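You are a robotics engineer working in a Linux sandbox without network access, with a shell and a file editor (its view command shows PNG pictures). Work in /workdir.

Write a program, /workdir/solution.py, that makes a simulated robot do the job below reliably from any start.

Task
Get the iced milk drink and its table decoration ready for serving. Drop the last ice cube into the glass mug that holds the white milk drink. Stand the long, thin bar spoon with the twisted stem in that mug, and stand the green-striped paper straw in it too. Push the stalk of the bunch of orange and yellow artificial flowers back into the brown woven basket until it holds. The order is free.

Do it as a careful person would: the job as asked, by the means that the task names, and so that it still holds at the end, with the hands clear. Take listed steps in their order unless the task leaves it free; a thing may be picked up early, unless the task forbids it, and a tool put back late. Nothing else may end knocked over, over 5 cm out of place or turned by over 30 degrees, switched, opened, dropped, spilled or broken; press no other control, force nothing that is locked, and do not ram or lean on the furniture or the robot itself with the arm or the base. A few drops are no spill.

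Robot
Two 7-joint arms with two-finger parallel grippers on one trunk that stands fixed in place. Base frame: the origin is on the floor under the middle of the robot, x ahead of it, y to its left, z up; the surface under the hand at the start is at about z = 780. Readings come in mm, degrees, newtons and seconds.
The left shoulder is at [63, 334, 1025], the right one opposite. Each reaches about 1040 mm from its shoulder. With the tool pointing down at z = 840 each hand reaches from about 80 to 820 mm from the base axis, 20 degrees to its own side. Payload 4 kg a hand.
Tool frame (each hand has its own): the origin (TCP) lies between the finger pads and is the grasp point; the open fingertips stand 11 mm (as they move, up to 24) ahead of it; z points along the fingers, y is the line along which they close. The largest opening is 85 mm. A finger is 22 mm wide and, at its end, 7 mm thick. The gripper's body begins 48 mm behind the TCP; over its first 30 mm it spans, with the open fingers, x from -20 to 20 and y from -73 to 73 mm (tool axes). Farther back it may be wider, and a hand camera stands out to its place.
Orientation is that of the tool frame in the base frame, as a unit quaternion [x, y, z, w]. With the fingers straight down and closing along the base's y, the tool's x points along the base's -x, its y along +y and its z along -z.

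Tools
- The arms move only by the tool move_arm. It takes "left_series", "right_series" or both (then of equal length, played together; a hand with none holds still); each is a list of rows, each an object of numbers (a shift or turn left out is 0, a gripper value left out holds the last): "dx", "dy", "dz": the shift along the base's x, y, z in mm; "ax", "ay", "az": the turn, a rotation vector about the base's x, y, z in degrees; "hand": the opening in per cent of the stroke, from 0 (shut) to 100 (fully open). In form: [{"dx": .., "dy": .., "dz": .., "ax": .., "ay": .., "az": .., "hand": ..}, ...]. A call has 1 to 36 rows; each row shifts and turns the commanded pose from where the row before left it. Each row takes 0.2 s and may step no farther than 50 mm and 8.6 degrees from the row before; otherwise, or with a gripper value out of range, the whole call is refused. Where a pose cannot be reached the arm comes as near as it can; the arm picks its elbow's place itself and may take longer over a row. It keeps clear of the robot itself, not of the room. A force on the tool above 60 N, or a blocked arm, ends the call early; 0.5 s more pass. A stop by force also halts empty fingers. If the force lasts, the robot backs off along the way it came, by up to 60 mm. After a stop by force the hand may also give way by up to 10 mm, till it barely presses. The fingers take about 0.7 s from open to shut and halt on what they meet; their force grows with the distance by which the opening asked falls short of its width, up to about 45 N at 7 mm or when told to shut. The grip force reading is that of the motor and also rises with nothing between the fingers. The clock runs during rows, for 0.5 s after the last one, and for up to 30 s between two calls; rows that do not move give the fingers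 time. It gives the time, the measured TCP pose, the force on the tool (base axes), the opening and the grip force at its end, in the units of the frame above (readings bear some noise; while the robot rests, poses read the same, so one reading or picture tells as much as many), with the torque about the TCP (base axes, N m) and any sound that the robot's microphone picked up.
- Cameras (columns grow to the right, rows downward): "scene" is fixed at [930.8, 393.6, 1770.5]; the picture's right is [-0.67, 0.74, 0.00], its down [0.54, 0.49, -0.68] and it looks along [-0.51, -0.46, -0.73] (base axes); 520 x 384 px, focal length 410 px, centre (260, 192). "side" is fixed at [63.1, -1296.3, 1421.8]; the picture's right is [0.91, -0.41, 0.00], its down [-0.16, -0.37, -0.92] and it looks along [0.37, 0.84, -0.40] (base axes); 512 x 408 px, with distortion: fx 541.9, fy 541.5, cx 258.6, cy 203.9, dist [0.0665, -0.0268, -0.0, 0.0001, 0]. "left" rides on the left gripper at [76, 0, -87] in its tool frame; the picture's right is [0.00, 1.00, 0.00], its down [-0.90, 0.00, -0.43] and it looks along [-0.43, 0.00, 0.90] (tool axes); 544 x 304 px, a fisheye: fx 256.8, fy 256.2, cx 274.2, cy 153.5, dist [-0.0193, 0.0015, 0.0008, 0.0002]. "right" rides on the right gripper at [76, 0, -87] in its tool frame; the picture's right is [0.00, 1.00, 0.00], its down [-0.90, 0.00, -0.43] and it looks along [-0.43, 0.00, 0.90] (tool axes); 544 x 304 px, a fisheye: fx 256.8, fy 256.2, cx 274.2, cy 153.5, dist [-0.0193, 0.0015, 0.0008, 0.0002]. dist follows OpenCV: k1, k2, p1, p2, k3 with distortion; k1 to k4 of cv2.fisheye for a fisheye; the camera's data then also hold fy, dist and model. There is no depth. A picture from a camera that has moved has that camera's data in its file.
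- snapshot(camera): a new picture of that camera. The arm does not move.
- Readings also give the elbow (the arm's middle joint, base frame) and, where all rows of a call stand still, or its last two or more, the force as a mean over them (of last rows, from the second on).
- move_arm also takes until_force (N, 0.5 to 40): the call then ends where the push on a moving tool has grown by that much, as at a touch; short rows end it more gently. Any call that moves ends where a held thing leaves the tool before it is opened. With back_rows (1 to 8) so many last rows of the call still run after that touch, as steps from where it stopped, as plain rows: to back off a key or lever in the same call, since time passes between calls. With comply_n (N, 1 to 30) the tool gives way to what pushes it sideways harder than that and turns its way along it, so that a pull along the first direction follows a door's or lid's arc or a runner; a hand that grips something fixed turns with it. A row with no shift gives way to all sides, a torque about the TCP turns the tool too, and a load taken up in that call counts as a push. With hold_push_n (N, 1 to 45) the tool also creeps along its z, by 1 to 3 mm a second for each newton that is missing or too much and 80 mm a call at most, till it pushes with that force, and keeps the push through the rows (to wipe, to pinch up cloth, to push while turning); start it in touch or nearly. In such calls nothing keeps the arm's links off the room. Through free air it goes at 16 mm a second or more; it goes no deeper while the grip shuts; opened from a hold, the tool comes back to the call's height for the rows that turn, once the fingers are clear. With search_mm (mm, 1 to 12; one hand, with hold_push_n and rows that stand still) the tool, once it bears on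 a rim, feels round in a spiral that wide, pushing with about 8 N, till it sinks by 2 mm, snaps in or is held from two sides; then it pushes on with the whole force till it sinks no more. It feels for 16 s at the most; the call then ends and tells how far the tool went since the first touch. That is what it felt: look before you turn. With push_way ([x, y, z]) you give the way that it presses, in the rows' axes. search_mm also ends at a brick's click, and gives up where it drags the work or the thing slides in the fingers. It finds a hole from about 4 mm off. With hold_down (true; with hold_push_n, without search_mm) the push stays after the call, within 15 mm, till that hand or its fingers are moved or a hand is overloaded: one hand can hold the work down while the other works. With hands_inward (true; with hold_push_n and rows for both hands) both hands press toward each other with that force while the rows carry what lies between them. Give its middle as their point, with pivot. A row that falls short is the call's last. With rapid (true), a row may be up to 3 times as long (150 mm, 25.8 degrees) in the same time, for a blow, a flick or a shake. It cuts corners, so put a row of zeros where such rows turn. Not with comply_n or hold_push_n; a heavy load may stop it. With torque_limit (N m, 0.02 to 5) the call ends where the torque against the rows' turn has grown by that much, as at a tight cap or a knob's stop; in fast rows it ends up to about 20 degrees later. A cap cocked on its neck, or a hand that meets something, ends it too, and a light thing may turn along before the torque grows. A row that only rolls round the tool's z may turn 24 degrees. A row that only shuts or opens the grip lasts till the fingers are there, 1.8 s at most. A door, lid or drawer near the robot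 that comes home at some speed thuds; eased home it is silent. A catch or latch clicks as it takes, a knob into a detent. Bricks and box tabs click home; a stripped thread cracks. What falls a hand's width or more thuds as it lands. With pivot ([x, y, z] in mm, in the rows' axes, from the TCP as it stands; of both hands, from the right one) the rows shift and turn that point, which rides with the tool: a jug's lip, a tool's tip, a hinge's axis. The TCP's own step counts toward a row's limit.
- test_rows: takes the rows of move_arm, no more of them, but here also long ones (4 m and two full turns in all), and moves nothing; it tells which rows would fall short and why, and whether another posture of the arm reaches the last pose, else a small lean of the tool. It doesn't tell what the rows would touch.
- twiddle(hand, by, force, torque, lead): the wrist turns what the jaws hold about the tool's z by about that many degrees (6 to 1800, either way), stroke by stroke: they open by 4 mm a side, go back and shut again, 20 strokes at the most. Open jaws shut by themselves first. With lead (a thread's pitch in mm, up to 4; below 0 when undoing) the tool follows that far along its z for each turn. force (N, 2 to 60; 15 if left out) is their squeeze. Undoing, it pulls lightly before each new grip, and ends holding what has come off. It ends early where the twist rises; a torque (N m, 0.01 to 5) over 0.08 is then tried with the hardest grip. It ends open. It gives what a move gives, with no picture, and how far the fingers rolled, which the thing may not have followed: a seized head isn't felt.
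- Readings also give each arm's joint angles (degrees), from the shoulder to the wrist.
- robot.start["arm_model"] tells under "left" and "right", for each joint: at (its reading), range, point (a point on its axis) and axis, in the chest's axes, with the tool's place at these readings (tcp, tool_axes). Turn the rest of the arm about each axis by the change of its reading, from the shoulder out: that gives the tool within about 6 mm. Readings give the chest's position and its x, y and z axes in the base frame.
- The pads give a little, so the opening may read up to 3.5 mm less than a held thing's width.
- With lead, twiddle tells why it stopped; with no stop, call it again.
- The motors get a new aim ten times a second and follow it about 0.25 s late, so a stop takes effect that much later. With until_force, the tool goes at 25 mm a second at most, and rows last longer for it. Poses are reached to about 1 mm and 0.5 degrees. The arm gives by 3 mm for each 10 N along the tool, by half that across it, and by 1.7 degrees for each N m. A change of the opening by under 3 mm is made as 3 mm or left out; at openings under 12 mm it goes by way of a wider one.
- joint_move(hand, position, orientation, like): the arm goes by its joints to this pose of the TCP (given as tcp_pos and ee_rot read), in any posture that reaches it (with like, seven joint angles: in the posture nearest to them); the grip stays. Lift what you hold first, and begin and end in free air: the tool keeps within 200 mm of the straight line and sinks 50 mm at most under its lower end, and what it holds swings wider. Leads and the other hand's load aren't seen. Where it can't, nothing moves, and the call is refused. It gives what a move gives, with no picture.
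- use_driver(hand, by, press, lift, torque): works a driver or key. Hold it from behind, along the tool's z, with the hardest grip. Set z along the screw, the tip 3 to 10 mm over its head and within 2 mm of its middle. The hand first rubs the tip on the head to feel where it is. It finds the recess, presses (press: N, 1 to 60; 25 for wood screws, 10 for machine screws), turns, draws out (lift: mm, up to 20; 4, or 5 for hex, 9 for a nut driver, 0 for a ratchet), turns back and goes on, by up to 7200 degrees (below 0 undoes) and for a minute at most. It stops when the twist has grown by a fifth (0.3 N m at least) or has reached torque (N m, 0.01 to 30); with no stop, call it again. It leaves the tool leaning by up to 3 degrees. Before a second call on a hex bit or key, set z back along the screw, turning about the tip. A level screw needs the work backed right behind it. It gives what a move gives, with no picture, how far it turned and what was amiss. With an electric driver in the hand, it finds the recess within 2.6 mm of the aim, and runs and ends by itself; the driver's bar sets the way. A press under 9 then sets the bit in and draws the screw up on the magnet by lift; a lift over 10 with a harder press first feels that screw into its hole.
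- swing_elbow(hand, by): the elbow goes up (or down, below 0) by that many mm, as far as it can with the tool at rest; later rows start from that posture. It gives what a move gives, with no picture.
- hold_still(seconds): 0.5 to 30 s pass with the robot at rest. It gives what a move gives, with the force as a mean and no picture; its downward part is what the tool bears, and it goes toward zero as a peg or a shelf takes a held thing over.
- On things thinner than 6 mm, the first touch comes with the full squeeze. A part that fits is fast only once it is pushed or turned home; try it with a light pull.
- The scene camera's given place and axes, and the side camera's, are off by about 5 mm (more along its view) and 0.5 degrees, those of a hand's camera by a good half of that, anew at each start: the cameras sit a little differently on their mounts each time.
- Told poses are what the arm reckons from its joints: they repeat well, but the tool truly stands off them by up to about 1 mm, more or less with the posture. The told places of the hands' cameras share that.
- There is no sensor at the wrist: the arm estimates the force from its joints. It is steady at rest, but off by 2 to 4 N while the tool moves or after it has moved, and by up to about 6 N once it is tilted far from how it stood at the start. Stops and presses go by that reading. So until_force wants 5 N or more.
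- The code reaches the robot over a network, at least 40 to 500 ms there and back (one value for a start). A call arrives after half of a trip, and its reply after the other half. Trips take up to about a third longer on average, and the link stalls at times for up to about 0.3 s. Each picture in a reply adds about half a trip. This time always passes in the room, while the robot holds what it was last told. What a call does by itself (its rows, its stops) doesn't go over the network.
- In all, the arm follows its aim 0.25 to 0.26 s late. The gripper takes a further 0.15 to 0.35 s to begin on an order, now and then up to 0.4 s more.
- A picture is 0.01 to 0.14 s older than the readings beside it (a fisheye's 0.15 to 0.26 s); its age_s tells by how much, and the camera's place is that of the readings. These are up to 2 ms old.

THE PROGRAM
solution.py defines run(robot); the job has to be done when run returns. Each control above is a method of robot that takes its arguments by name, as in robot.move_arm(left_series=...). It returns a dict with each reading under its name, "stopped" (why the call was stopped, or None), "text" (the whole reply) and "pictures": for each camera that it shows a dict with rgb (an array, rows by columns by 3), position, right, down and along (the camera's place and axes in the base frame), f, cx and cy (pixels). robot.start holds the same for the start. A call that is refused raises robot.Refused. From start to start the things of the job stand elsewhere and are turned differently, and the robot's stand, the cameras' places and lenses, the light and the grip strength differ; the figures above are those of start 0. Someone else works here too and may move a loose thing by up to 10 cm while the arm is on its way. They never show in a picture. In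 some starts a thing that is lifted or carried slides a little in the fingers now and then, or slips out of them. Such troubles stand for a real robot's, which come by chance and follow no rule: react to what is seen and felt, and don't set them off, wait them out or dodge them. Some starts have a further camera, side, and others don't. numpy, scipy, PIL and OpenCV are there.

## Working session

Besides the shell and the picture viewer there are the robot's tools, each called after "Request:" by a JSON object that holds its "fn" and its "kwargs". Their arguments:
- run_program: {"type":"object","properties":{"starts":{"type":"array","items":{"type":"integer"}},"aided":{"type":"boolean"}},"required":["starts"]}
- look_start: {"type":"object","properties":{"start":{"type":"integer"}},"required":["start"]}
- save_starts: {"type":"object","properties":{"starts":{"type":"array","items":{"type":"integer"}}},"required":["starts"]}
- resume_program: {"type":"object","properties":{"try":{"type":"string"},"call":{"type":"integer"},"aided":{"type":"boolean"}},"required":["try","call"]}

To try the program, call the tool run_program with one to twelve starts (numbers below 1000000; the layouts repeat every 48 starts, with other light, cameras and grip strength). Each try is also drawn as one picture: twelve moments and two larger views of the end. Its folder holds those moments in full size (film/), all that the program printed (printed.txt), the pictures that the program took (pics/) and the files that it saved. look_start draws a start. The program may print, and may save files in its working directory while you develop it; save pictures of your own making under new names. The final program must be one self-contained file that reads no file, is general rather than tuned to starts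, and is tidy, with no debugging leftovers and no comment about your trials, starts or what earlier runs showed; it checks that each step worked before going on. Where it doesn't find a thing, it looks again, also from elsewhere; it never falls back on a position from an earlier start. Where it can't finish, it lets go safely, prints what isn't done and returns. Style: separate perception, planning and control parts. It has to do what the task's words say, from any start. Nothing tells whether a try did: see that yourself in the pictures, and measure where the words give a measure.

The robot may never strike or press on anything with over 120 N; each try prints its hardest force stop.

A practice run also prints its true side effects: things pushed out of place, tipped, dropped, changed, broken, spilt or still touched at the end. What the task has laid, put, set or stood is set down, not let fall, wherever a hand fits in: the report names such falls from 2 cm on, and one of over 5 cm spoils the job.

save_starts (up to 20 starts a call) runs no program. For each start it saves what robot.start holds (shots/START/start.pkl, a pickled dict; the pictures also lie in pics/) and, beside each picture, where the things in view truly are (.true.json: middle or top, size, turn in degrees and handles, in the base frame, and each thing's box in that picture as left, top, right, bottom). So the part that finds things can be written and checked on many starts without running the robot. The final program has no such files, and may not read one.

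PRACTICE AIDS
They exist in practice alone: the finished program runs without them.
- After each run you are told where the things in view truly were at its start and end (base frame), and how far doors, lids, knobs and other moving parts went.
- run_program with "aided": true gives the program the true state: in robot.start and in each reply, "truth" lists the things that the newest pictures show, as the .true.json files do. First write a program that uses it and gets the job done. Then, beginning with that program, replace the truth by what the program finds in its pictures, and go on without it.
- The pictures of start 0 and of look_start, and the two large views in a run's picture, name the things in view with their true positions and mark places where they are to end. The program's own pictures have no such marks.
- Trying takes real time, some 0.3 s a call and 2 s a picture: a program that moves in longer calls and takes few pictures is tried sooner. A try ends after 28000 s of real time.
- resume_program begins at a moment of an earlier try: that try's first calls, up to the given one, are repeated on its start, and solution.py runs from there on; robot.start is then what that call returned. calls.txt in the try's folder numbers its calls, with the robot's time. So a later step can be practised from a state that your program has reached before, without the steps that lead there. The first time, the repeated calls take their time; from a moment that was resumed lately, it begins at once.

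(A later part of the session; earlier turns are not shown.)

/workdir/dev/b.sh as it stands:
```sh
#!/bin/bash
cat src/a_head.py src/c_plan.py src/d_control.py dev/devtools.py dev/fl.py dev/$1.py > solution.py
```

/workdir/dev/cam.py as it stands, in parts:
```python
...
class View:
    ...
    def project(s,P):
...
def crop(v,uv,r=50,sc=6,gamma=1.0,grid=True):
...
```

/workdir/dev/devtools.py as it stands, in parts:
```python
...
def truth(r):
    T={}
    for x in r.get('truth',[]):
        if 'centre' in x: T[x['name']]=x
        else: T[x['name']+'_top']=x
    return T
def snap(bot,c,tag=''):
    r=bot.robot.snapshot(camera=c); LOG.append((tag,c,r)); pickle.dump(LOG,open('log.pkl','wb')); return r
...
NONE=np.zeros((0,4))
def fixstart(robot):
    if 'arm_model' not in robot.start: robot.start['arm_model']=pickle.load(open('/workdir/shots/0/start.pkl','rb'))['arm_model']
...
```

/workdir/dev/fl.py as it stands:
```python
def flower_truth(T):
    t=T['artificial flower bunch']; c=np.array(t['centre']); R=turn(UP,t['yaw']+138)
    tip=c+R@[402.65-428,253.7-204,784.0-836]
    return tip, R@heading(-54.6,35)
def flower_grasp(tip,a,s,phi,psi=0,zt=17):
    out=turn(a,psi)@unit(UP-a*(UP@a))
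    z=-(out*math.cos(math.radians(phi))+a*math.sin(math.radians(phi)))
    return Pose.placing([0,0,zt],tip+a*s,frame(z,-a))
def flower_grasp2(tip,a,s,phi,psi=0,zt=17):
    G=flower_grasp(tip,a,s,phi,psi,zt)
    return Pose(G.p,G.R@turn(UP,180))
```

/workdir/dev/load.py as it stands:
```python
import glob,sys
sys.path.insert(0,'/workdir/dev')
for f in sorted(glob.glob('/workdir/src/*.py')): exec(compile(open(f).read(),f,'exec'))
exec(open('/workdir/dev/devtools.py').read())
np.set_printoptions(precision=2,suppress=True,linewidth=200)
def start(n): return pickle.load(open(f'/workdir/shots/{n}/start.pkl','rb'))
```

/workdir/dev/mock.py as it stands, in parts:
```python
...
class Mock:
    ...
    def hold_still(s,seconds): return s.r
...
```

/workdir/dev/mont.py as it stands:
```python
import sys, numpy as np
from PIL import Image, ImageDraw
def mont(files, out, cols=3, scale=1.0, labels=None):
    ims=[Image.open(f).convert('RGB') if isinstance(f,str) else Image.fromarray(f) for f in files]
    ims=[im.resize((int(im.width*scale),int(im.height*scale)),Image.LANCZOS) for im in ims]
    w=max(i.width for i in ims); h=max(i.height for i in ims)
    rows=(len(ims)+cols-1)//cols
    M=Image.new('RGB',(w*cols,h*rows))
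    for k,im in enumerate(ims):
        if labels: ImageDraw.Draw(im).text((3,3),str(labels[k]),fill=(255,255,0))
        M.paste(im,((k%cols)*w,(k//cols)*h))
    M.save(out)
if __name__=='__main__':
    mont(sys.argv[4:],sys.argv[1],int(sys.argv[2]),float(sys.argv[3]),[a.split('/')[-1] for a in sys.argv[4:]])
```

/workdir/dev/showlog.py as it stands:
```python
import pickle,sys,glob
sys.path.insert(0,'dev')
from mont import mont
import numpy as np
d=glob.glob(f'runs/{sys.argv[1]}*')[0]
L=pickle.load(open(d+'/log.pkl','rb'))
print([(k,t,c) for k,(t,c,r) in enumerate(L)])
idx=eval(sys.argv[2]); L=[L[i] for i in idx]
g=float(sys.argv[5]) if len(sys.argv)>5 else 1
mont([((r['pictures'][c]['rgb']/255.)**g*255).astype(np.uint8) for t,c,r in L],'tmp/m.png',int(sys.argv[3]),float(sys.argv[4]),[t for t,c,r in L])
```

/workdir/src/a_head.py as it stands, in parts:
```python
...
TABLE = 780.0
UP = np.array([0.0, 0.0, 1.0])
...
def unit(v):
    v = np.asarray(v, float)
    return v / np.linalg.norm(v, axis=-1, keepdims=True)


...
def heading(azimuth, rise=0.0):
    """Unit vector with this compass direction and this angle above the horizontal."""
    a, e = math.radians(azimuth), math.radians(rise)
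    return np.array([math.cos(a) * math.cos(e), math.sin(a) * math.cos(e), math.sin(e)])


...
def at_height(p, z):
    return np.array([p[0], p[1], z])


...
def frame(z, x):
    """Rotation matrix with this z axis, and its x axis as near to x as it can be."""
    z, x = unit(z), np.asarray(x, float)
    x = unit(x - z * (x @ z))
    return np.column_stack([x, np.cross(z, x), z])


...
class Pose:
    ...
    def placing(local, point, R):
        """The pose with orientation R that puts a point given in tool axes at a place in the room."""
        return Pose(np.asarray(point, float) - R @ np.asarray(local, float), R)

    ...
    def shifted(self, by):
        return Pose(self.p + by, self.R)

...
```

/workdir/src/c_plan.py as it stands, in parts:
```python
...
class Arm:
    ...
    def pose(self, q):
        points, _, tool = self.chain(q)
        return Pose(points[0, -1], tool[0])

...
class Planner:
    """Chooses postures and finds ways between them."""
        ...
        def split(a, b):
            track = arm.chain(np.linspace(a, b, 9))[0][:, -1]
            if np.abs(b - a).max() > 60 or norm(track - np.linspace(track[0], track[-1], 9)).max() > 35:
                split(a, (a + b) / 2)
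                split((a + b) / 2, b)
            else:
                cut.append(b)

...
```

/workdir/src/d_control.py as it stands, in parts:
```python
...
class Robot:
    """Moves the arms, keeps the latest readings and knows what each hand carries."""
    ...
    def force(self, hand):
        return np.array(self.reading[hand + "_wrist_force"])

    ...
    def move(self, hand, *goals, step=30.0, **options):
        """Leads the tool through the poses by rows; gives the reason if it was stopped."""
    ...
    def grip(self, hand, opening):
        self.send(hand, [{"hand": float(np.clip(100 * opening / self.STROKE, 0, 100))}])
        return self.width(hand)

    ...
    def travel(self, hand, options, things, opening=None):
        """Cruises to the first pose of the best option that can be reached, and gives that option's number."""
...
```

Request:
{"fn": "run_program", "kwargs": {"starts": [1], "aided": true}}

```text
start 1: the program ran to its end; ended at 55 s after 25 calls; force stops 0; side effects: flower bunch is still touched; picture: runs/018_start1/film.png
truly, at the start (base frame, mm): ice cube middle [822.0, -324.0, 796.0], turned 143.0 degrees; glass mug middle [404.0, 84.0, 846.0], turned -79.0 degrees; bar spoon middle [357.0, -211.0, 784.0], turned 102.0 degrees; glass mug top [399.0, 107.0, 791.0], turned -79.0 degrees; paper straw middle [450.0, -405.0, 783.0], turned -70.0 degrees; woven flower basket middle [570.0, -158.0, 826.0], turned 78.0 degrees; artificial flower bunch middle [478.0, 254.0, 836.0], turned -138.0 degrees; clear plastic tub middle [700.0, 50.0, 812.0], turned -88.0 degrees; coconut jelly middle [699.0, 50.0, 790.0]
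truly, at the end (base frame, mm): ice cube middle [822.0, -324.0, 796.0], turned 143.0 degrees; glass mug middle [404.0, 84.0, 846.0], turned -79.0 degrees; bar spoon middle [357.0, -211.0, 784.0], turned 102.0 degrees; glass mug top [399.0, 107.0, 791.0], turned -79.0 degrees; paper straw middle [450.0, -405.0, 783.0], turned -70.0 degrees; woven flower basket middle [570.0, -158.0, 826.0], turned 78.0 degrees; artificial flower bunch middle [560.0, -169.0, 963.0], turned -82.0 degrees; clear plastic tub middle [700.0, 50.0, 812.0], turned -88.0 degrees; coconut jelly middle [699.0, 50.0, 790.0]; spoon middle [670.0, -370.0, 789.0], turned -4.0 degrees; serving spoon middle [700.0, -435.0, 791.0], turned 3.0 degrees; glass ice bowl middle [850.0, -345.0, 798.0], turned -90.0 degrees; teaspoon middle [640.0, -540.0, 787.0], turned 5.0 degrees
truly, parts that move: dial turns from 0 (shut) to 355 (open) degrees: 0 at the start, 0 to 0 on the way, 0 at the end
    TRUTH artificial flower bunch [478.0, 254.0, 836.0] -138.0 55
    TRUTH artificial flower bunch [475.0, 253.0, 836.0] -138.0 55
8.8
    TRUTH artificial flower bunch [475.0, 253.0, 1036.0] -138.0 55
tip local [-3.76711072e+01  5.27493863e-14  2.90939428e+01] [ 9.65925826e-01  1.18416966e-16 -2.58819045e-01]
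az -50
    TRUTH artificial flower bunch [560.0, -168.0, 962.0] -83.0 0
no view -180 12
clock: 54.9
left_tcp_pos: [558.4, -144.1, 931.2]
left_ee_rot: [0.719, -0.335, 0.552, 0.257]
left_wrist_force: [-1.0, 2.3, -0.3]
left_wrist_torque: [-0.25, 0.05, 0.03]
left_width: 8.8
left_grip_force: 42.0
left_joint angles: [0.8, 68.4, -60.9, 116.1, -4.1, -55.8, 58.1]
left_elbow: [449.1, 332.9, 1184.9]
right_tcp_pos: [521.7, -288.9, 1183.4]
right_ee_rot: [-0.547, 0.783, 0.17, 0.243]
right_wrist_force: [-1.7, 0.4, -0.9]
right_wrist_torque: [-0.25, -0.26, -0.32]
right_width: 85.3
right_grip_force: 0.0
right_joint angles: [129.8, -17.4, 136.5, 75.3, 158.1, -85.0, 79.3]
right_elbow: [150.1, -413.0, 1428.0]
right joints allow a turn about the tool's z of: [260.0, -110.0]
chest position: [0.0, 0.0, 1024.7]
chest axes: [[1.0, 0.0, -0.0001], [0.0, 1.0, 0.0001], [0.0001, -0.0001, 1.0]]
```

```bash
cd /workdir && rm -f tmp/m.png && python dev/showlog.py 018 "range(len(L))" 2 1.5 0.8; tail -5 runs/018*/calls.txt
```

```text
[(0, 'up', 'left'), (1, 'hover', 'left'), (2, '-140 12', 'right'), (3, '-110 30', 'right')]
21 48.2 s joint_move
22 50.7 s joint_move
23 52.7 s move_arm
24 52.8 s snapshot
25 54.9 s move_arm
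```

View /workdir/tmp/m.png

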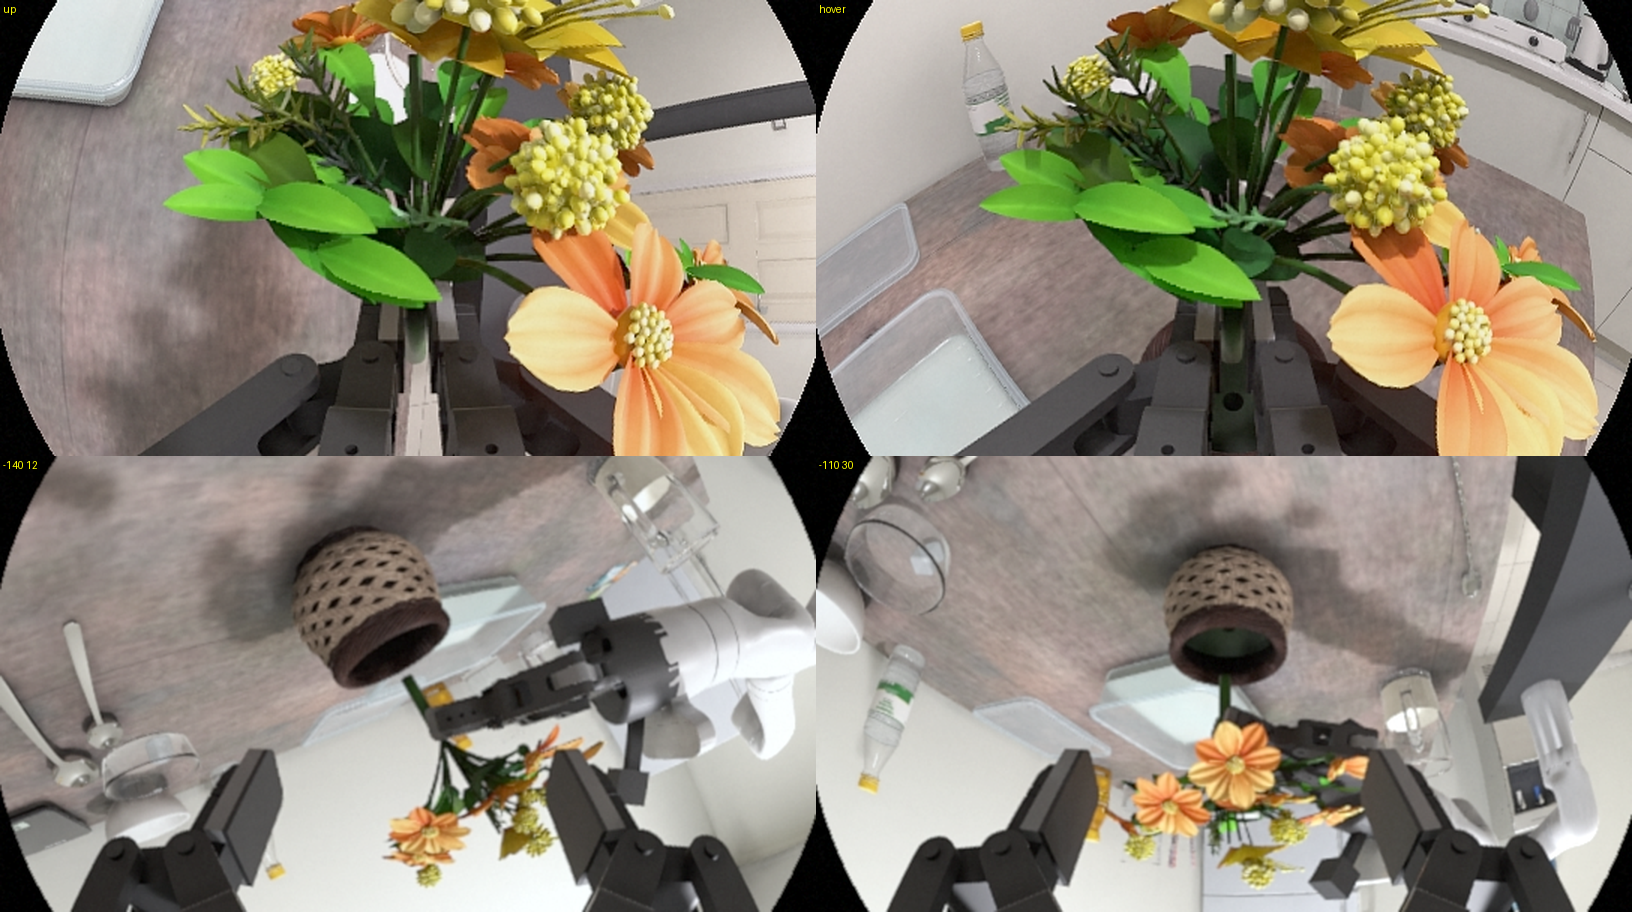

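```bash
cd /workdir && cat > dev/e9.py <<'EOF'
def run(robot):
    global trace
    fixstart(robot); bot=Robot(robot); T=truth(robot.start)
    tr=trace; trace=lambda *a:None
    A=bot.aim['right']; bot.move('right',A.shifted(-UP*170))
    P=bot.pose('left')
    def rec(tag,pic=True):
        r=bot.reading; t=truth(r); f=t.get('artificial flower bunch',{}); b=t.get('woven flower basket',{})
        print(tag,r['left_tcp_pos'],r['left_wrist_force'],r['left_width'],f.get('centre'),f.get('yaw'),f.get('tilt'),b.get('centre'),r['stopped'],[l for l in r['text'].split('\n') if not l.startswith(('left','right','chest','clock'))])
        if pic: snap(bot,'left',tag)
    rec('45',False)
    for h in (25,10,3):
        bot.move('left',P.shifted(UP*(h-45)),step=10); rec(str(h))
    for h in range(0,-13,-2):
        bot.move('left',P.shifted(UP*(h-45))); rec(str(h),h in (-4,))
        if abs(bot.force('left')[2])>12: break
    snap(bot,'left','end'); snap(bot,'right','end')
EOF
dev/b.sh e9
```

```text
(no output)
```

Request:
{"fn": "resume_program", "kwargs": {"try": "018_start1", "call": 25, "aided": true}}

```text
start 1: the program ran to its end; ended at 66 s after 17 calls; force stops 0; side effects: flower bunch is still touched; glass mug is still touched; picture: runs/019_start1/film.png
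truly, at the start (base frame, mm): ice cube middle [822.0, -324.0, 796.0], turned 143.0 degrees; glass mug middle [404.0, 84.0, 846.0], turned -79.0 degrees; bar spoon middle [357.0, -211.0, 784.0], turned 102.0 degrees; glass mug top [399.0, 107.0, 791.0], turned -79.0 degrees; paper straw middle [450.0, -405.0, 783.0], turned -70.0 degrees; woven flower basket middle [570.0, -158.0, 826.0], turned 78.0 degrees; artificial flower bunch middle [478.0, 254.0, 836.0], turned -138.0 degrees; clear plastic tub middle [700.0, 50.0, 812.0], turned -88.0 degrees; coconut jelly middle [699.0, 50.0, 790.0]
truly, at the end (base frame, mm): ice cube middle [822.0, -324.0, 796.0], turned 143.0 degrees; glass mug middle [403.0, 83.0, 846.0], turned -79.0 degrees; bar spoon middle [357.0, -211.0, 784.0], turned 102.0 degrees; glass mug top [399.0, 107.0, 791.0], turned -79.0 degrees; paper straw middle [450.0, -405.0, 783.0], turned -70.0 degrees; woven flower basket middle [570.0, -158.0, 826.0], turned 78.0 degrees; artificial flower bunch middle [558.0, -171.0, 920.0], turned -82.0 degrees; clear plastic tub middle [700.0, 50.0, 812.0], turned -88.0 degrees; coconut jelly middle [699.0, 50.0, 790.0]; spoon middle [670.0, -370.0, 789.0], turned -4.0 degrees; serving spoon middle [700.0, -435.0, 791.0], turned 3.0 degrees; teaspoon middle [640.0, -540.0, 787.0], turned 5.0 degrees; glass ice bowl middle [850.0, -345.0, 798.0], turned -90.0 degrees; dial middle [640.0, -640.0, 828.0], turned to 0.0 degrees (shut 0.0, open 355.0); kitchen timer middle [640.0, -640.0, 797.0], turned -90.0 degrees
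truly, parts that move: dial turns from 0 (shut) to 355 (open) degrees: 0 at the start, 0 to 0 on the way, 0 at the end
45 [558.4, -144.0, 931.2] [-0.9, 2.9, -0.5] 8.8 [560.0, -168.0, 963.0] -82.0 0 [570.0, -158.0, 826.0] None []
25 [558.4, -143.7, 910.9] [-3.2, 1.7, -0.8] 8.8 [560.0, -168.0, 942.0] -82.0 0 [570.0, -158.0, 826.0] None []
10 [557.9, -144.5, 895.4] [-1.1, 2.4, 0.5] 8.8 [560.0, -169.0, 927.0] -82.0 0 [570.0, -158.0, 826.0] None []
3 [558.0, -144.5, 889.4] [-2.1, 0.9, -1.3] 8.8 [560.0, -169.0, 921.0] -82.0 0 [570.0, -158.0, 826.0] None []
0 [558.2, -144.2, 886.2] [0.3, 2.2, -1.0] 8.8 [560.0, -169.0, 918.0] -82.0 0 [570.0, -158.0, 826.0] None []
-2 [558.3, -144.5, 885.2] [-1.0, 2.1, 2.5] 8.8 [560.0, -169.0, 917.0] -82.0 0 [570.0, -158.0, 826.0] None []
-4 [558.3, -144.4, 885.1] [-1.8, 2.8, 5.8] 8.8 [560.0, -169.0, 917.0] -82.0 0 [570.0, -158.0, 826.0] None []
-6 [558.3, -144.4, 885.0] [-0.8, 2.2, 5.4] 8.8 [560.0, -169.0, 917.0] -81.0 0 [570.0, -158.0, 826.0] None []
-8 [557.2, -146.1, 885.0] [-0.1, 2.4, -0.6] 8.8 [559.0, -170.0, 917.0] -82.0 0 [570.0, -158.0, 826.0] None ['the left forearm leant on something, up to 27 N']
-10 [557.4, -146.3, 886.6] [0.8, 2.3, -1.4] 8.8 [559.0, -170.0, 918.0] -82.0 1 [570.0, -158.0, 826.0] None ['the left forearm leant on something, up to 35 N', 'hardest press of base, trunk or arm so far: 35 N']
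-12 [557.0, -146.9, 887.8] [-1.0, 2.4, -0.8] 8.8 [558.0, -171.0, 919.0] -82.0 1 [570.0, -158.0, 826.0] None ['the left forearm leant on something, up to 44 N', 'hardest press of base, trunk or arm so far: 44 N']
```

```bash
cd /workdir && ls runs | tail -2; rm -f tmp/m.png && python dev/showlog.py 019 "range(len(L))" 3 1 0.6; tail -3 runs/019*/calls.txt
```

```text
018_start1
019_start1
[(0, '25', 'left'), (1, '10', 'left'), (2, '3', 'left'), (3, '-4', 'left'), (4, 'end', 'left'), (5, 'end', 'right')]
40 66.0 s move_arm
41 66.1 s snapshot
42 66.2 s snapshot
```

View /workdir/tmp/m.png

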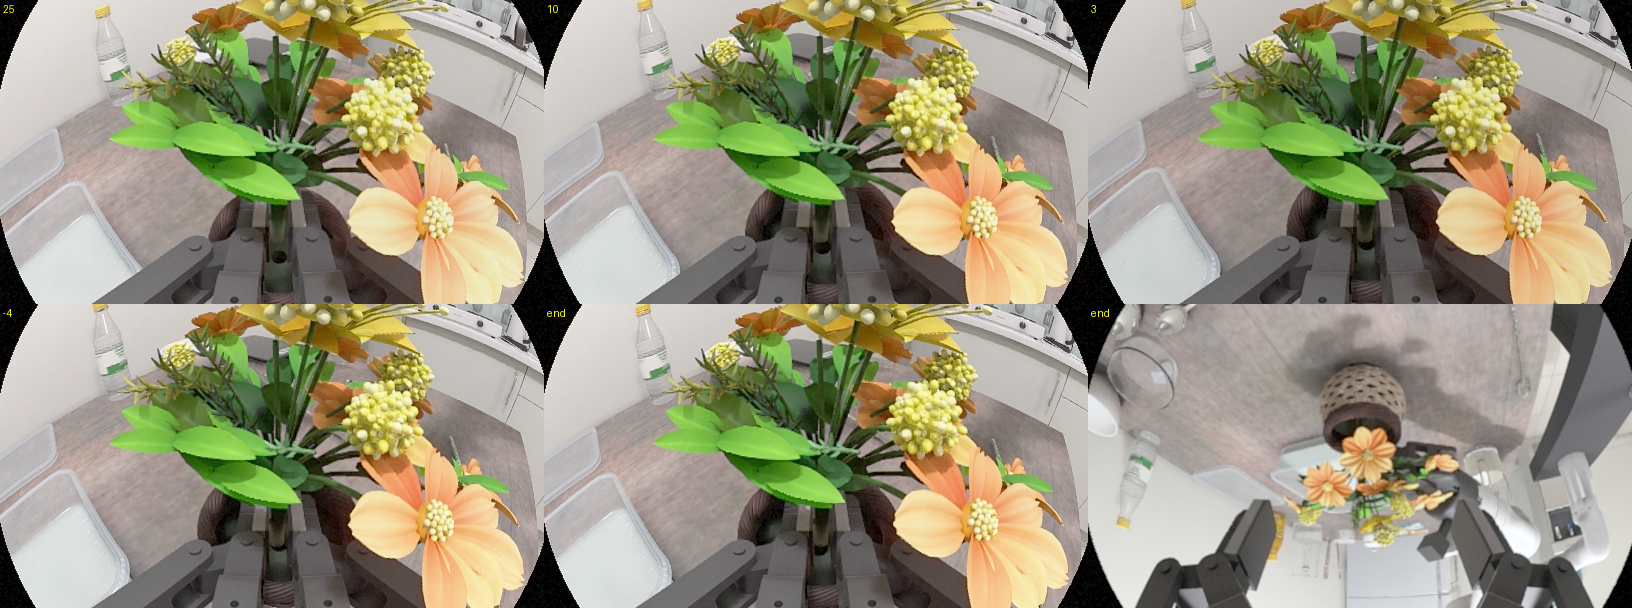

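```bash
cd /workdir && cat > dev/t5.py <<'EOF'
exec(open('dev/load.py').read())
from cam import *; from mont import mont
L=pickle.load(open(glob.glob('runs/018*/log.pkl')[0],'rb'))[:2]+pickle.load(open(glob.glob('runs/019*/log.pkl')[0],'rb'))[:4]
ims=[]
for t,c,r in L:
    v=View(r['pictures'][c]); ims.append(crop(v,(278,245),45,5,0.55))
    print(t,v.project([570,-158,842]).round(1))
mont(ims,'tmp/m.png',3,1,[t for t,c,r in L])
EOF
rm -f tmp/m.png; python dev/t5.py
```

```text
up [189.5 -91.2]
hover [275.7 267.3]
25 [276.3 256. ]
10 [275.1 245.9]
3 [275.2 241.4]
-4 [275.6 238.8]
```

View /workdir/tmp/m.png

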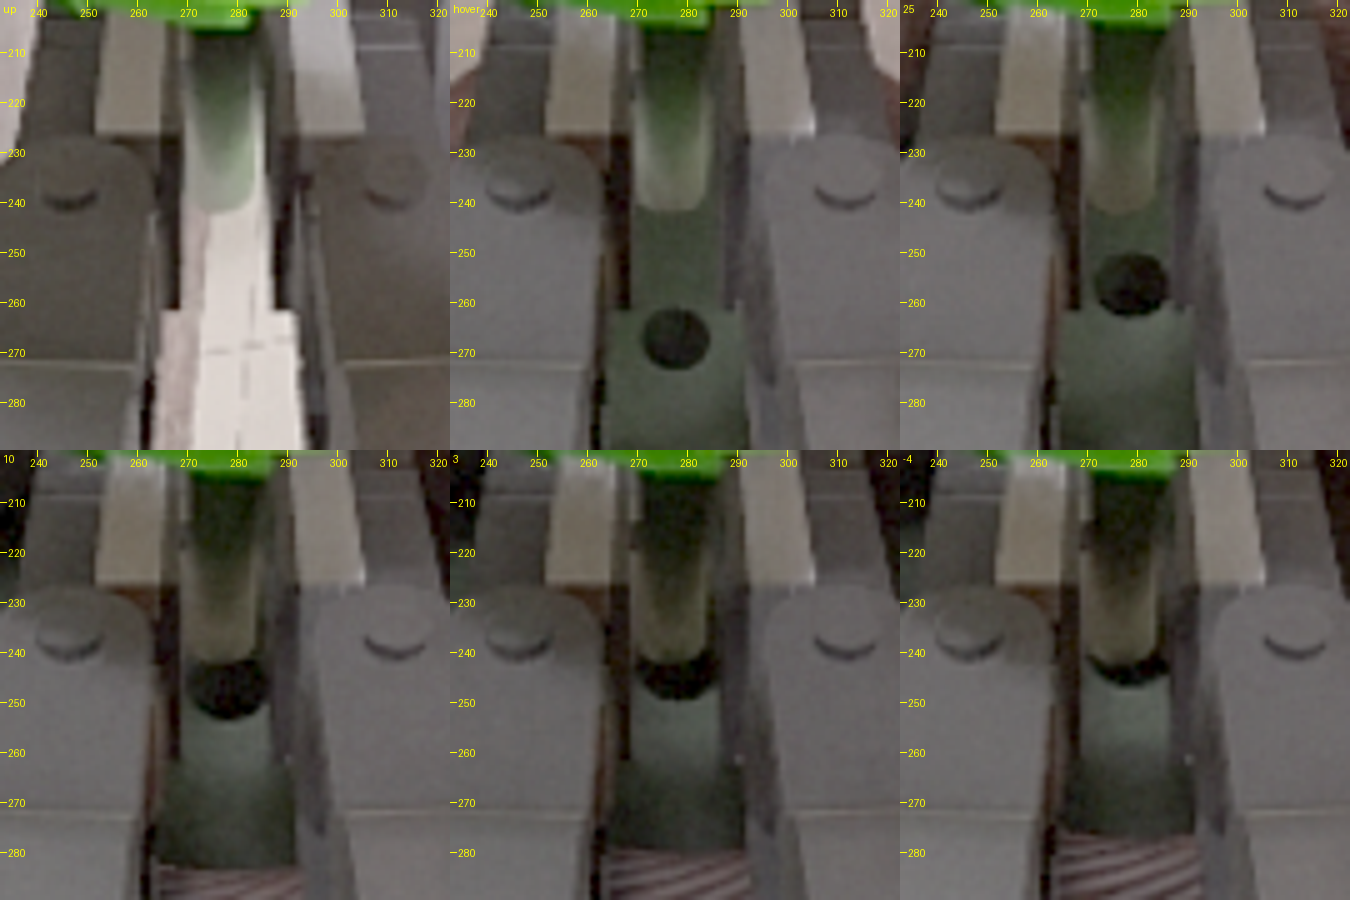

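```bash
cd /workdir && cat >> dev/fl.py <<'EOF'
def rec(bot,tag,pic=False,hand='left'):
    r=bot.reading; t=truth(r); f=t.get('artificial flower bunch',{}); b=t.get('woven flower basket',{})
    print(tag,r[hand+'_tcp_pos'],r[hand+'_wrist_force'],r[hand+'_width'],f.get('centre'),f.get('yaw'),f.get('tilt'),b.get('centre'),r['stopped'],[l for l in r['text'].split('\n') if not l.startswith(('left','right','chest','clock'))])
    if pic: snap(bot,hand,tag)
def true_things(T):
    m=T['glass mug']['centre']; t=T.get('clear plastic tub',{'centre':[0,0,0]})['centre']
    return np.array([[m[0],m[1],860,85.]]+[[t[0]+dx,t[1]+dy,800,50] for dx in (-50,0,50) for dy in (-85,-30,30,85)])
EOF
cat > dev/e9.py <<'EOF'
def run(robot):
    global trace
    fixstart(robot); bot=Robot(robot); T=truth(robot.start)
    tr=trace; trace=lambda *a:None
    Planner.UNSEEN=TABLE+40
    tl=np.array([-37.67,0,29.09]); al=np.array([.9659,0,-.2588]); R0=frame(al,[0,0,1])
    bot.move('left',bot.aim['left'].shifted(UP*130),step=10)
    hole=at_height(T['woven flower basket']['centre'],842)
    opts=[]
    for az in range(-90,31,10):
        R=frame(UP,heading(az))@R0.T
        opts.append((abs(az+50)/2,[Pose.placing(tl+[0.65,-1,2.4],hole+UP*h,R) for h in (170,-10)]))
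    k=bot.travel('left',opts,true_things(T)); print('az',-90+10*k)
    P=opts[k][1][1].shifted(UP*10)
    for h in (45,10,3):
        bot.move('left',P.shifted(UP*h),step=10); rec(bot,str(h),h==3)
    for h in range(0,-17,-2):
        bot.move('left',P.shifted(UP*h)); rec(bot,str(h),h in (-4,))
        if abs(bot.force('left')[2])>15: break
    snap(bot,'left','end')
EOF
dev/b.sh e9
```

```text
(no output)
```

Request:
{"fn": "resume_program", "kwargs": {"try": "018_start1", "call": 25, "aided": true}}

```text
start 1: the program ran to its end; ended at 75 s after 17 calls; force stops 0; side effects: flower basket is still touched; flower bunch is still touched; picture: runs/020_start1/film.png
truly, at the start (base frame, mm): ice cube middle [822.0, -324.0, 796.0], turned 143.0 degrees; glass mug middle [404.0, 84.0, 846.0], turned -79.0 degrees; bar spoon middle [357.0, -211.0, 784.0], turned 102.0 degrees; glass mug top [399.0, 107.0, 791.0], turned -79.0 degrees; paper straw middle [450.0, -405.0, 783.0], turned -70.0 degrees; woven flower basket middle [570.0, -158.0, 826.0], turned 78.0 degrees; artificial flower bunch middle [478.0, 254.0, 836.0], turned -138.0 degrees; clear plastic tub middle [700.0, 50.0, 812.0], turned -88.0 degrees; coconut jelly middle [699.0, 50.0, 790.0]
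truly, at the end (base frame, mm): ice cube middle [822.0, -324.0, 796.0], turned 143.0 degrees; glass mug middle [404.0, 84.0, 846.0], turned -79.0 degrees; bar spoon middle [357.0, -211.0, 784.0], turned 102.0 degrees; glass mug top [399.0, 107.0, 791.0], turned -79.0 degrees; paper straw middle [450.0, -405.0, 783.0], turned -70.0 degrees; woven flower basket middle [571.0, -158.0, 825.0], turned 78.0 degrees; artificial flower bunch middle [564.0, -173.0, 909.0], turned -51.0 degrees; clear plastic tub middle [700.0, 50.0, 812.0], turned -88.0 degrees; coconut jelly middle [699.0, 50.0, 790.0]; spoon middle [670.0, -370.0, 789.0], turned -4.0 degrees; serving spoon middle [700.0, -435.0, 791.0], turned 3.0 degrees; glass ice bowl middle [850.0, -345.0, 798.0], turned -90.0 degrees; teaspoon middle [640.0, -540.0, 787.0], turned 5.0 degrees
az -20
45 [549.9, -151.9, 930.7] [0.5, 1.0, -0.8] 8.8 [564.0, -173.0, 962.0] -52.0 0 [570.0, -158.0, 826.0] None []
10 [550.0, -151.8, 895.7] [-1.2, 1.0, -0.2] 8.8 [564.0, -173.0, 927.0] -52.0 0 [570.0, -158.0, 826.0] None []
3 [550.0, -151.6, 888.7] [-0.2, 0.5, -0.9] 8.8 [564.0, -173.0, 920.0] -51.0 0 [570.0, -158.0, 826.0] None []
0 [550.1, -151.8, 885.7] [-0.7, 1.2, -0.9] 8.8 [564.0, -173.0, 917.0] -51.0 0 [570.0, -158.0, 826.0] None []
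-2 [550.3, -151.6, 884.6] [-0.4, 1.8, -1.4] 8.8 [564.0, -173.0, 916.0] -51.0 0 [570.0, -158.0, 826.0] None []
-4 [550.3, -151.9, 881.9] [-1.4, 2.3, 0.0] 8.8 [564.0, -173.0, 913.0] -51.0 0 [570.0, -158.0, 826.0] None []
-6 [550.1, -151.7, 879.9] [-0.7, 0.7, -1.1] 8.8 [564.0, -173.0, 911.0] -51.0 0 [570.0, -158.0, 826.0] None []
-8 [550.0, -152.1, 879.3] [-1.0, 0.6, 1.5] 8.8 [564.0, -173.0, 911.0] -51.0 0 [570.0, -158.0, 826.0] None []
-10 [549.7, -152.1, 878.7] [-2.9, 2.4, 4.7] 8.8 [564.0, -173.0, 910.0] -51.0 0 [570.0, -158.0, 826.0] None []
-12 [549.7, -151.8, 878.0] [-2.4, 1.8, 5.4] 8.8 [564.0, -173.0, 909.0] -51.0 0 [570.0, -158.0, 826.0] None []
-14 [549.8, -152.0, 877.6] [-1.6, 2.1, 7.7] 8.8 [564.0, -173.0, 909.0] -51.0 0 [571.0, -158.0, 826.0] None []
-16 [550.0, -152.3, 877.8] [-5.6, 4.7, 12.4] 8.8 [564.0, -173.0, 909.0] -51.0 0 [571.0, -158.0, 826.0] None []
```

```bash
cd /workdir && tail -22 runs/020*/calls.txt | tr '\n' ';'; cat > dev/e10.py <<'EOF'
def run(robot):
    global trace
    fixstart(robot); bot=Robot(robot); T=truth(robot.start)
    tr=trace; trace=lambda *a:None
    Planner.UNSEEN=TABLE+40
    rec(bot,'begin')
    bot.grip('left',12); rec(bot,'12',True)
    bot.reading=robot.hold_still(seconds=1); rec(bot,'wait')
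    bot.grip('left',22); rec(bot,'22',True)
    P=bot.aim['left']
    for d in (10,20,40,70):
        bot.move('left',P.shifted(-P.R[:,2]*d),step=10); rec(bot,f'back {d}',d>=40)
    A=bot.aim['right']; bot.move('right',A.shifted(-UP*170)); snap(bot,'right'); bot.move('right',A)
EOF
dev/b.sh e10
```

```text
21 48.2 s joint_move;22 50.7 s joint_move;23 52.7 s move_arm;24 52.8 s snapshot;25 54.9 s move_arm;26 58.1 s move_arm;27 61.1 s joint_move;28 64.4 s move_arm;29 65.8 s move_arm;30 66.7 s move_arm;31 66.8 s snapshot;32 67.7 s move_arm;33 68.5 s move_arm;34 69.3 s move_arm;35 69.4 s snapshot;36 70.3 s move_arm;37 71.1 s move_arm;38 71.9 s move_arm;39 72.7 s move_arm;40 73.5 s move_arm;41 74.3 s move_arm;42 74.5 s snapshot;
```

Request:
{"fn": "resume_program", "kwargs": {"try": "020_start1", "call": 34, "aided": true}}

```text
start 1: the program ran to its end; ended at 83 s after 14 calls; force stops 0; side effects: flower basket was pushed out of place; flower bunch is still touched; picture: runs/021_start1/film.png
truly, at the start (base frame, mm): ice cube middle [822.0, -324.0, 796.0], turned 143.0 degrees; glass mug middle [404.0, 84.0, 846.0], turned -79.0 degrees; bar spoon middle [357.0, -211.0, 784.0], turned 102.0 degrees; glass mug top [399.0, 107.0, 791.0], turned -79.0 degrees; paper straw middle [450.0, -405.0, 783.0], turned -70.0 degrees; woven flower basket middle [570.0, -158.0, 826.0], turned 78.0 degrees; artificial flower bunch middle [478.0, 254.0, 836.0], turned -138.0 degrees; clear plastic tub middle [700.0, 50.0, 812.0], turned -88.0 degrees; coconut jelly middle [699.0, 50.0, 790.0]
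truly, at the end (base frame, mm): ice cube middle [822.0, -324.0, 796.0], turned 143.0 degrees; glass mug middle [404.0, 84.0, 846.0], turned -79.0 degrees; bar spoon middle [357.0, -211.0, 784.0], turned 102.0 degrees; glass mug top [399.0, 107.0, 791.0], turned -79.0 degrees; paper straw middle [450.0, -405.0, 783.0], turned -70.0 degrees; woven flower basket middle [523.0, -141.0, 826.0], turned 42.0 degrees; artificial flower bunch middle [523.0, -145.0, 906.0], turned -78.0 degrees; clear plastic tub middle [700.0, 50.0, 812.0], turned -88.0 degrees; coconut jelly middle [699.0, 50.0, 790.0]; spoon middle [670.0, -370.0, 789.0], turned -4.0 degrees; serving spoon middle [700.0, -435.0, 791.0], turned 3.0 degrees; glass ice bowl middle [850.0, -345.0, 798.0], turned -90.0 degrees
truly, parts that move: dial turns from 0 (shut) to 355 (open) degrees: 0 at the start, 0 to 0 on the way, 0 at the end
begin [550.4, -151.8, 881.9] [-1.4, 2.3, 0.0] 8.8 [564.0, -173.0, 913.0] -51.0 0 [570.0, -158.0, 826.0] None []
12 [550.4, -151.8, 881.9] [-1.3, 2.1, 0.4] 11.6 [571.0, -171.0, 905.0] -76.0 11 [569.0, -157.0, 826.0] None []
wait [550.4, -151.8, 881.9] [-1.3, 2.1, 0.5] 11.6 [571.0, -171.0, 905.0] -76.0 11 [569.0, -157.0, 826.0] None []
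22 [550.4, -151.8, 881.8] [-1.4, 2.2, 0.3] 21.8 [568.0, -172.0, 901.0] -74.0 9 [569.0, -157.0, 826.0] None []
back 10 [540.9, -148.8, 883.9] [-1.1, 1.5, -0.4] 21.8 [564.0, -166.0, 897.0] -81.0 6 [569.0, -156.0, 827.0] None []
back 20 [531.5, -144.7, 887.2] [-0.1, 0.1, 0.5] 21.8 [557.0, -160.0, 898.0] -82.0 7 [562.0, -153.0, 827.0] None []
back 40 [513.7, -138.9, 892.3] [-0.3, 1.3, -0.4] 21.8 [542.0, -153.0, 901.0] -80.0 8 [545.0, -144.0, 827.0] None []
back 70 [486.3, -128.5, 899.6] [-1.0, 1.7, -0.5] 21.8 [523.0, -145.0, 906.0] -78.0 10 [525.0, -142.0, 827.0] None []
```

```bash
cd /workdir && rm -f tmp/m.png && python dev/showlog.py 021 "range(len(L))" 3 1 0.6; tail -14 runs/021*/calls.txt | tr '\n' ';'
```

```text
[(0, '12', 'left'), (1, '22', 'left'), (2, 'back 40', 'left'), (3, 'back 70', 'left'), (4, '', 'right')]
35 70.8 s move_arm;36 70.9 s snapshot;37 72.6 s hold_still;38 73.8 s move_arm;39 73.9 s snapshot;40 74.8 s move_arm;41 75.6 s move_arm;42 76.8 s move_arm;43 76.9 s snapshot;44 78.4 s move_arm;45 78.5 s snapshot;46 80.4 s move_arm;47 80.6 s snapshot;48 82.5 s move_arm;
```

View /workdir/tmp/m.png

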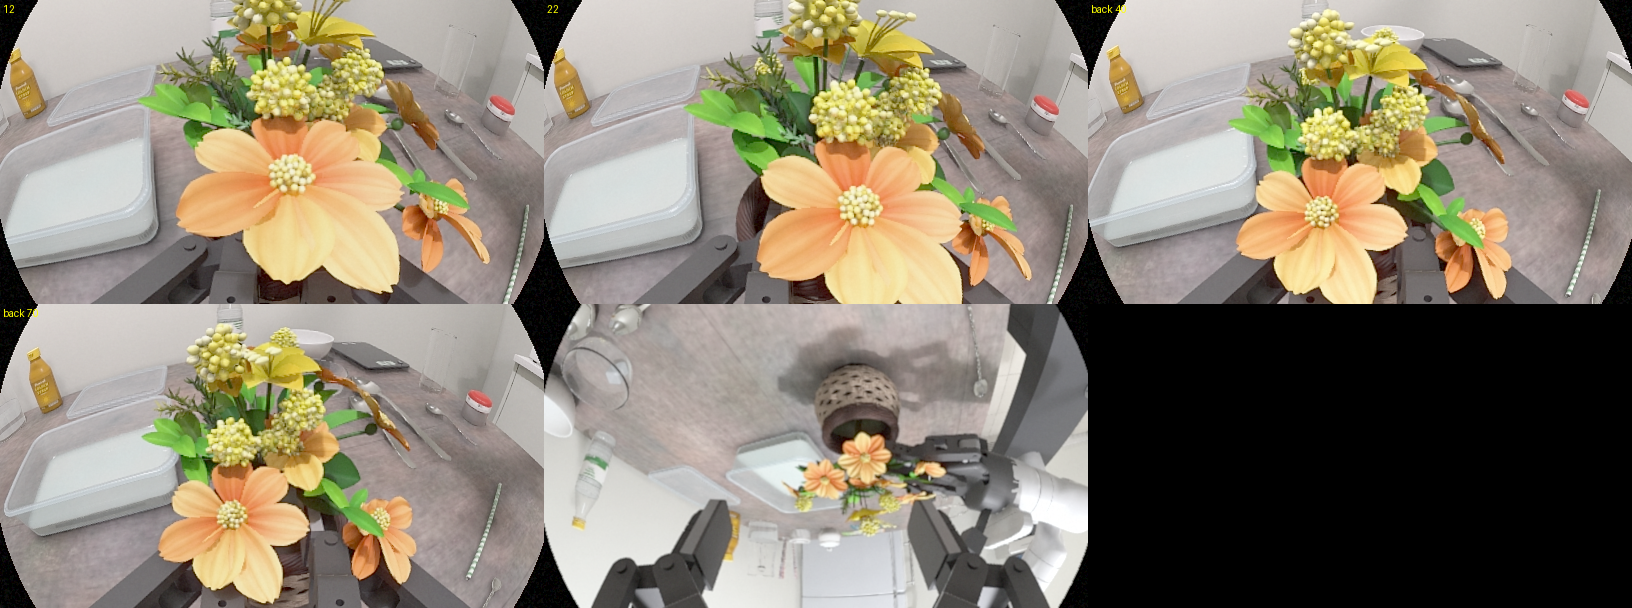

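```bash
cd /workdir && cat > dev/e10.py <<'EOF'
def run(robot):
    global trace
    fixstart(robot); bot=Robot(robot); T=truth(robot.start)
    tr=trace; trace=lambda *a:None
    Planner.UNSEEN=TABLE+40
    P=bot.aim['left']; h=unit(at_height(P.R[:,2],0))
    for d in (10,20,40,70):
        bot.move('left',P.shifted(-h*d-UP*min(d,20)*0.5),step=10); rec(bot,f'back {d}')
    bot.move('left',bot.aim['left'].shifted(UP*200-h*30)); rec(bot,'up')
    T.update(truth(snap(bot,'scene')))
    b=np.array(T['woven flower basket']['centre']); f=T['artificial flower bunch']; print(b,f)
    bot.travel('left',[(0,[Pose(np.array([450,300,1150.]),frame(-UP,[-1,0,0]))])],NONE)
    bot.grip('right',0)
    off=unit(at_height(np.array(f['centre'])-b,0)); print(off)
    opts=[(0,[Pose.placing([0,0,24],at_height(b,z),frame(-UP,heading(az))) for z in (1060,900)]) for az in range(0,360,30)]
    k=bot.travel('right',opts,NONE); P=opts[k][1][1]
    snap(bot,'right','above'); rec(bot,'above',False,'right')
    bot.move('right',P.shifted(UP*95))
    bot.move('right',P,step=5,until_force=5); rec(bot,'touch',True,'right'); snap(bot,'side')
    for i in range(12):
        bot.move('right',bot.aim['right'].shifted(-UP*2)); rec(bot,f'push {i}',False,'right')
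        if bot.force('right')[2]>45: break
    snap(bot,'right','pushed'); snap(bot,'side')
    bot.move('right',P.shifted(UP*160),step=10); rec(bot,'off',True,'right')
EOF
dev/b.sh e10
```

```text
(no output)
```

Request:
{"fn": "resume_program", "kwargs": {"try": "021_start1", "call": 48, "aided": true}}

```text
start 1: the program ran to its end; ended at 126 s after 33 calls; force stops 0; side effects: flower basket tipped; flower basket was pushed out of place; picture: runs/022_start1/film.png
truly, at the start (base frame, mm): ice cube middle [822.0, -324.0, 796.0], turned 143.0 degrees; glass mug middle [404.0, 84.0, 846.0], turned -79.0 degrees; bar spoon middle [357.0, -211.0, 784.0], turned 102.0 degrees; glass mug top [399.0, 107.0, 791.0], turned -79.0 degrees; paper straw middle [450.0, -405.0, 783.0], turned -70.0 degrees; woven flower basket middle [570.0, -158.0, 826.0], turned 78.0 degrees; artificial flower bunch middle [478.0, 254.0, 836.0], turned -138.0 degrees; clear plastic tub middle [700.0, 50.0, 812.0], turned -88.0 degrees; coconut jelly middle [699.0, 50.0, 790.0]
truly, at the end (base frame, mm): ice cube middle [822.0, -324.0, 796.0], turned 143.0 degrees; glass mug middle [404.0, 84.0, 846.0], turned -79.0 degrees; bar spoon middle [357.0, -211.0, 784.0], turned 102.0 degrees; glass mug top [399.0, 107.0, 791.0], turned -79.0 degrees; paper straw middle [450.0, -405.0, 783.0], turned -70.0 degrees; woven flower basket middle [489.0, -198.0, 834.0], turned 21.0 degrees; artificial flower bunch middle [491.0, -255.0, 840.0], turned -101.0 degrees; spoon middle [670.0, -370.0, 789.0], turned -4.0 degrees; clear plastic tub middle [700.0, 50.0, 812.0], turned -88.0 degrees; coconut jelly middle [699.0, 50.0, 790.0]
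truly, parts that move: dial turns from 0 (shut) to 355 (open) degrees: 0 at the start, 0 to 0 on the way, 0 at the end
.2, 895.1] [-0.1, 1.2, 1.1] 21.8 [519.0, -146.0, 901.0] -81.0 8 [522.0, -140.0, 826.0] None []
back 20 [467.8, -122.3, 890.1] [-0.4, 1.8, 0.3] 21.8 [514.0, -149.0, 894.0] -83.0 6 [520.0, -139.0, 827.0] None []
back 40 [448.8, -115.0, 890.1] [0.6, 1.4, 0.3] 21.8 [505.0, -149.0, 878.0] -80.0 0 [517.0, -139.0, 826.0] None []
back 70 [420.4, -105.0, 889.5] [-1.6, 2.7, 0.9] 21.8 [505.0, -149.0, 878.0] -80.0 0 [517.0, -139.0, 826.0] None []
up [393.2, -94.2, 1089.0] [-0.6, 0.6, 0.1] 21.8 [492.0, -259.0, 841.0] -102.0 77 [489.0, -198.0, 834.0] None []
[ 489. -198.  834.] {'name': 'artificial flower bunch', 'centre': [492.0, -259.0, 841.0], 'size': [133.0, 173.0, 150.0], 'yaw': -102.0, 'tilt': 77, 'foot_top_z': [749.0, 932.0]}
[ 0.04912096 -0.99879284  0.        ]
above [488.7, -198.5, 1083.9] [-0.3, -1.0, 0.0] 0.0 [492.0, -259.0, 841.0] -102.0 77 [489.0, -198.0, 834.0] None []
touch [488.8, -198.0, 923.6] [0.4, 0.3, 0.9] 0.0 [492.0, -259.0, 841.0] -102.0 77 [489.0, -198.0, 834.0] None []
push 0 [488.9, -198.0, 921.5] [0.1, 0.0, 0.0] 0.0 [492.0, -259.0, 841.0] -102.0 77 [489.0, -198.0, 834.0] None []
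push 1 [488.9, -198.0, 920.2] [0.0, 0.1, 0.7] 0.0 [492.0, -259.0, 841.0] -102.0 77 [489.0, -198.0, 834.0] None []
push 2 [489.2, -198.1, 917.6] [-0.8, -0.8, 0.9] 0.0 [492.0, -259.0, 841.0] -102.0 77 [489.0, -198.0, 834.0] None []
push 3 [489.3, -198.0, 915.8] [-0.3, 0.2, 0.2] 0.0 [492.0, -259.0, 841.0] -102.0 77 [489.0, -198.0, 834.0] None []
push 4 [489.4, -198.0, 913.6] [0.0, -0.9, -0.8] 0.0 [492.0, -259.0, 841.0] -102.0 77 [489.0, -198.0, 834.0] None []
push 5 [489.6, -198.0, 912.6] [0.4, -0.2, -0.1] 0.0 [492.0, -259.0, 841.0] -102.0 77 [489.0, -198.0, 834.0] None []
push 6 [489.3, -197.8, 910.3] [-1.0, -0.7, 0.1] 0.0 [492.0, -259.0, 841.0] -102.0 77 [489.0, -198.0, 834.0] None []
push 7 [489.4, -198.1, 909.5] [0.3, -1.1, 1.7] 0.0 [492.0, -258.0, 841.0] -102.0 76 [489.0, -198.0, 834.0] None []
push 8 [489.5, -198.3, 908.7] [-0.7, -1.2, 5.6] 0.0 [491.0, -256.0, 840.0] -101.0 76 [490.0, -198.0, 833.0] None []
push 9 [489.5, -198.3, 908.2] [-0.2, -1.2, 7.9] 0.0 [491.0, -256.0, 840.0] -101.0 75 [490.0, -198.0, 833.0] None []
push 10 [489.5, -198.3, 907.7] [-1.0, -1.9, 11.5] 0.0 [491.0, -255.0, 840.0] -101.0 75 [490.0, -198.0, 833.0] None []
push 11 [489.5, -198.6, 907.3] [-1.7, -2.2, 14.6] 0.0 [491.0, -255.0, 840.0] -101.0 75 [490.0, -198.0, 833.0] None []
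off [489.3, -198.9, 1084.8] [1.0, -1.1, -0.7] 0.0 [491.0, -255.0, 840.0] -101.0 76 [489.0, -198.0, 834.0] None []
```

```bash
cd /workdir && rm -f tmp/m.png && python dev/showlog.py 022 "range(1,len(L))" 3 1 0.7; tail -30 runs/022*/calls.txt | tr '\n' ';'
```

```text
[(0, '', 'scene'), (1, 'above', 'right'), (2, 'touch', 'right'), (3, '', 'side'), (4, 'pushed', 'right'), (5, '', 'side'), (6, 'off', 'right')]
52 86.9 s move_arm;53 89.7 s move_arm;54 89.8 s snapshot;55 92.7 s joint_move;56 94.6 s joint_move;57 97.5 s joint_move;58 99.5 s move_arm;59 102.3 s joint_move;60 104.6 s joint_move;61 104.7 s snapshot;62 106.0 s move_arm;63 110.4 s move_arm;64 110.5 s snapshot;65 110.7 s snapshot;66 111.5 s move_arm;67 112.3 s move_arm;68 113.1 s move_arm;69 114.0 s move_arm;70 114.8 s move_arm;71 115.6 s move_arm;72 116.4 s move_arm;73 117.2 s move_arm;74 118.1 s move_arm;75 118.9 s move_arm;76 119.7 s move_arm;77 120.5 s move_arm;78 120.6 s snapshot;79 120.8 s snapshot;80 125.3 s move_arm;81 125.4 s snapshot;
```

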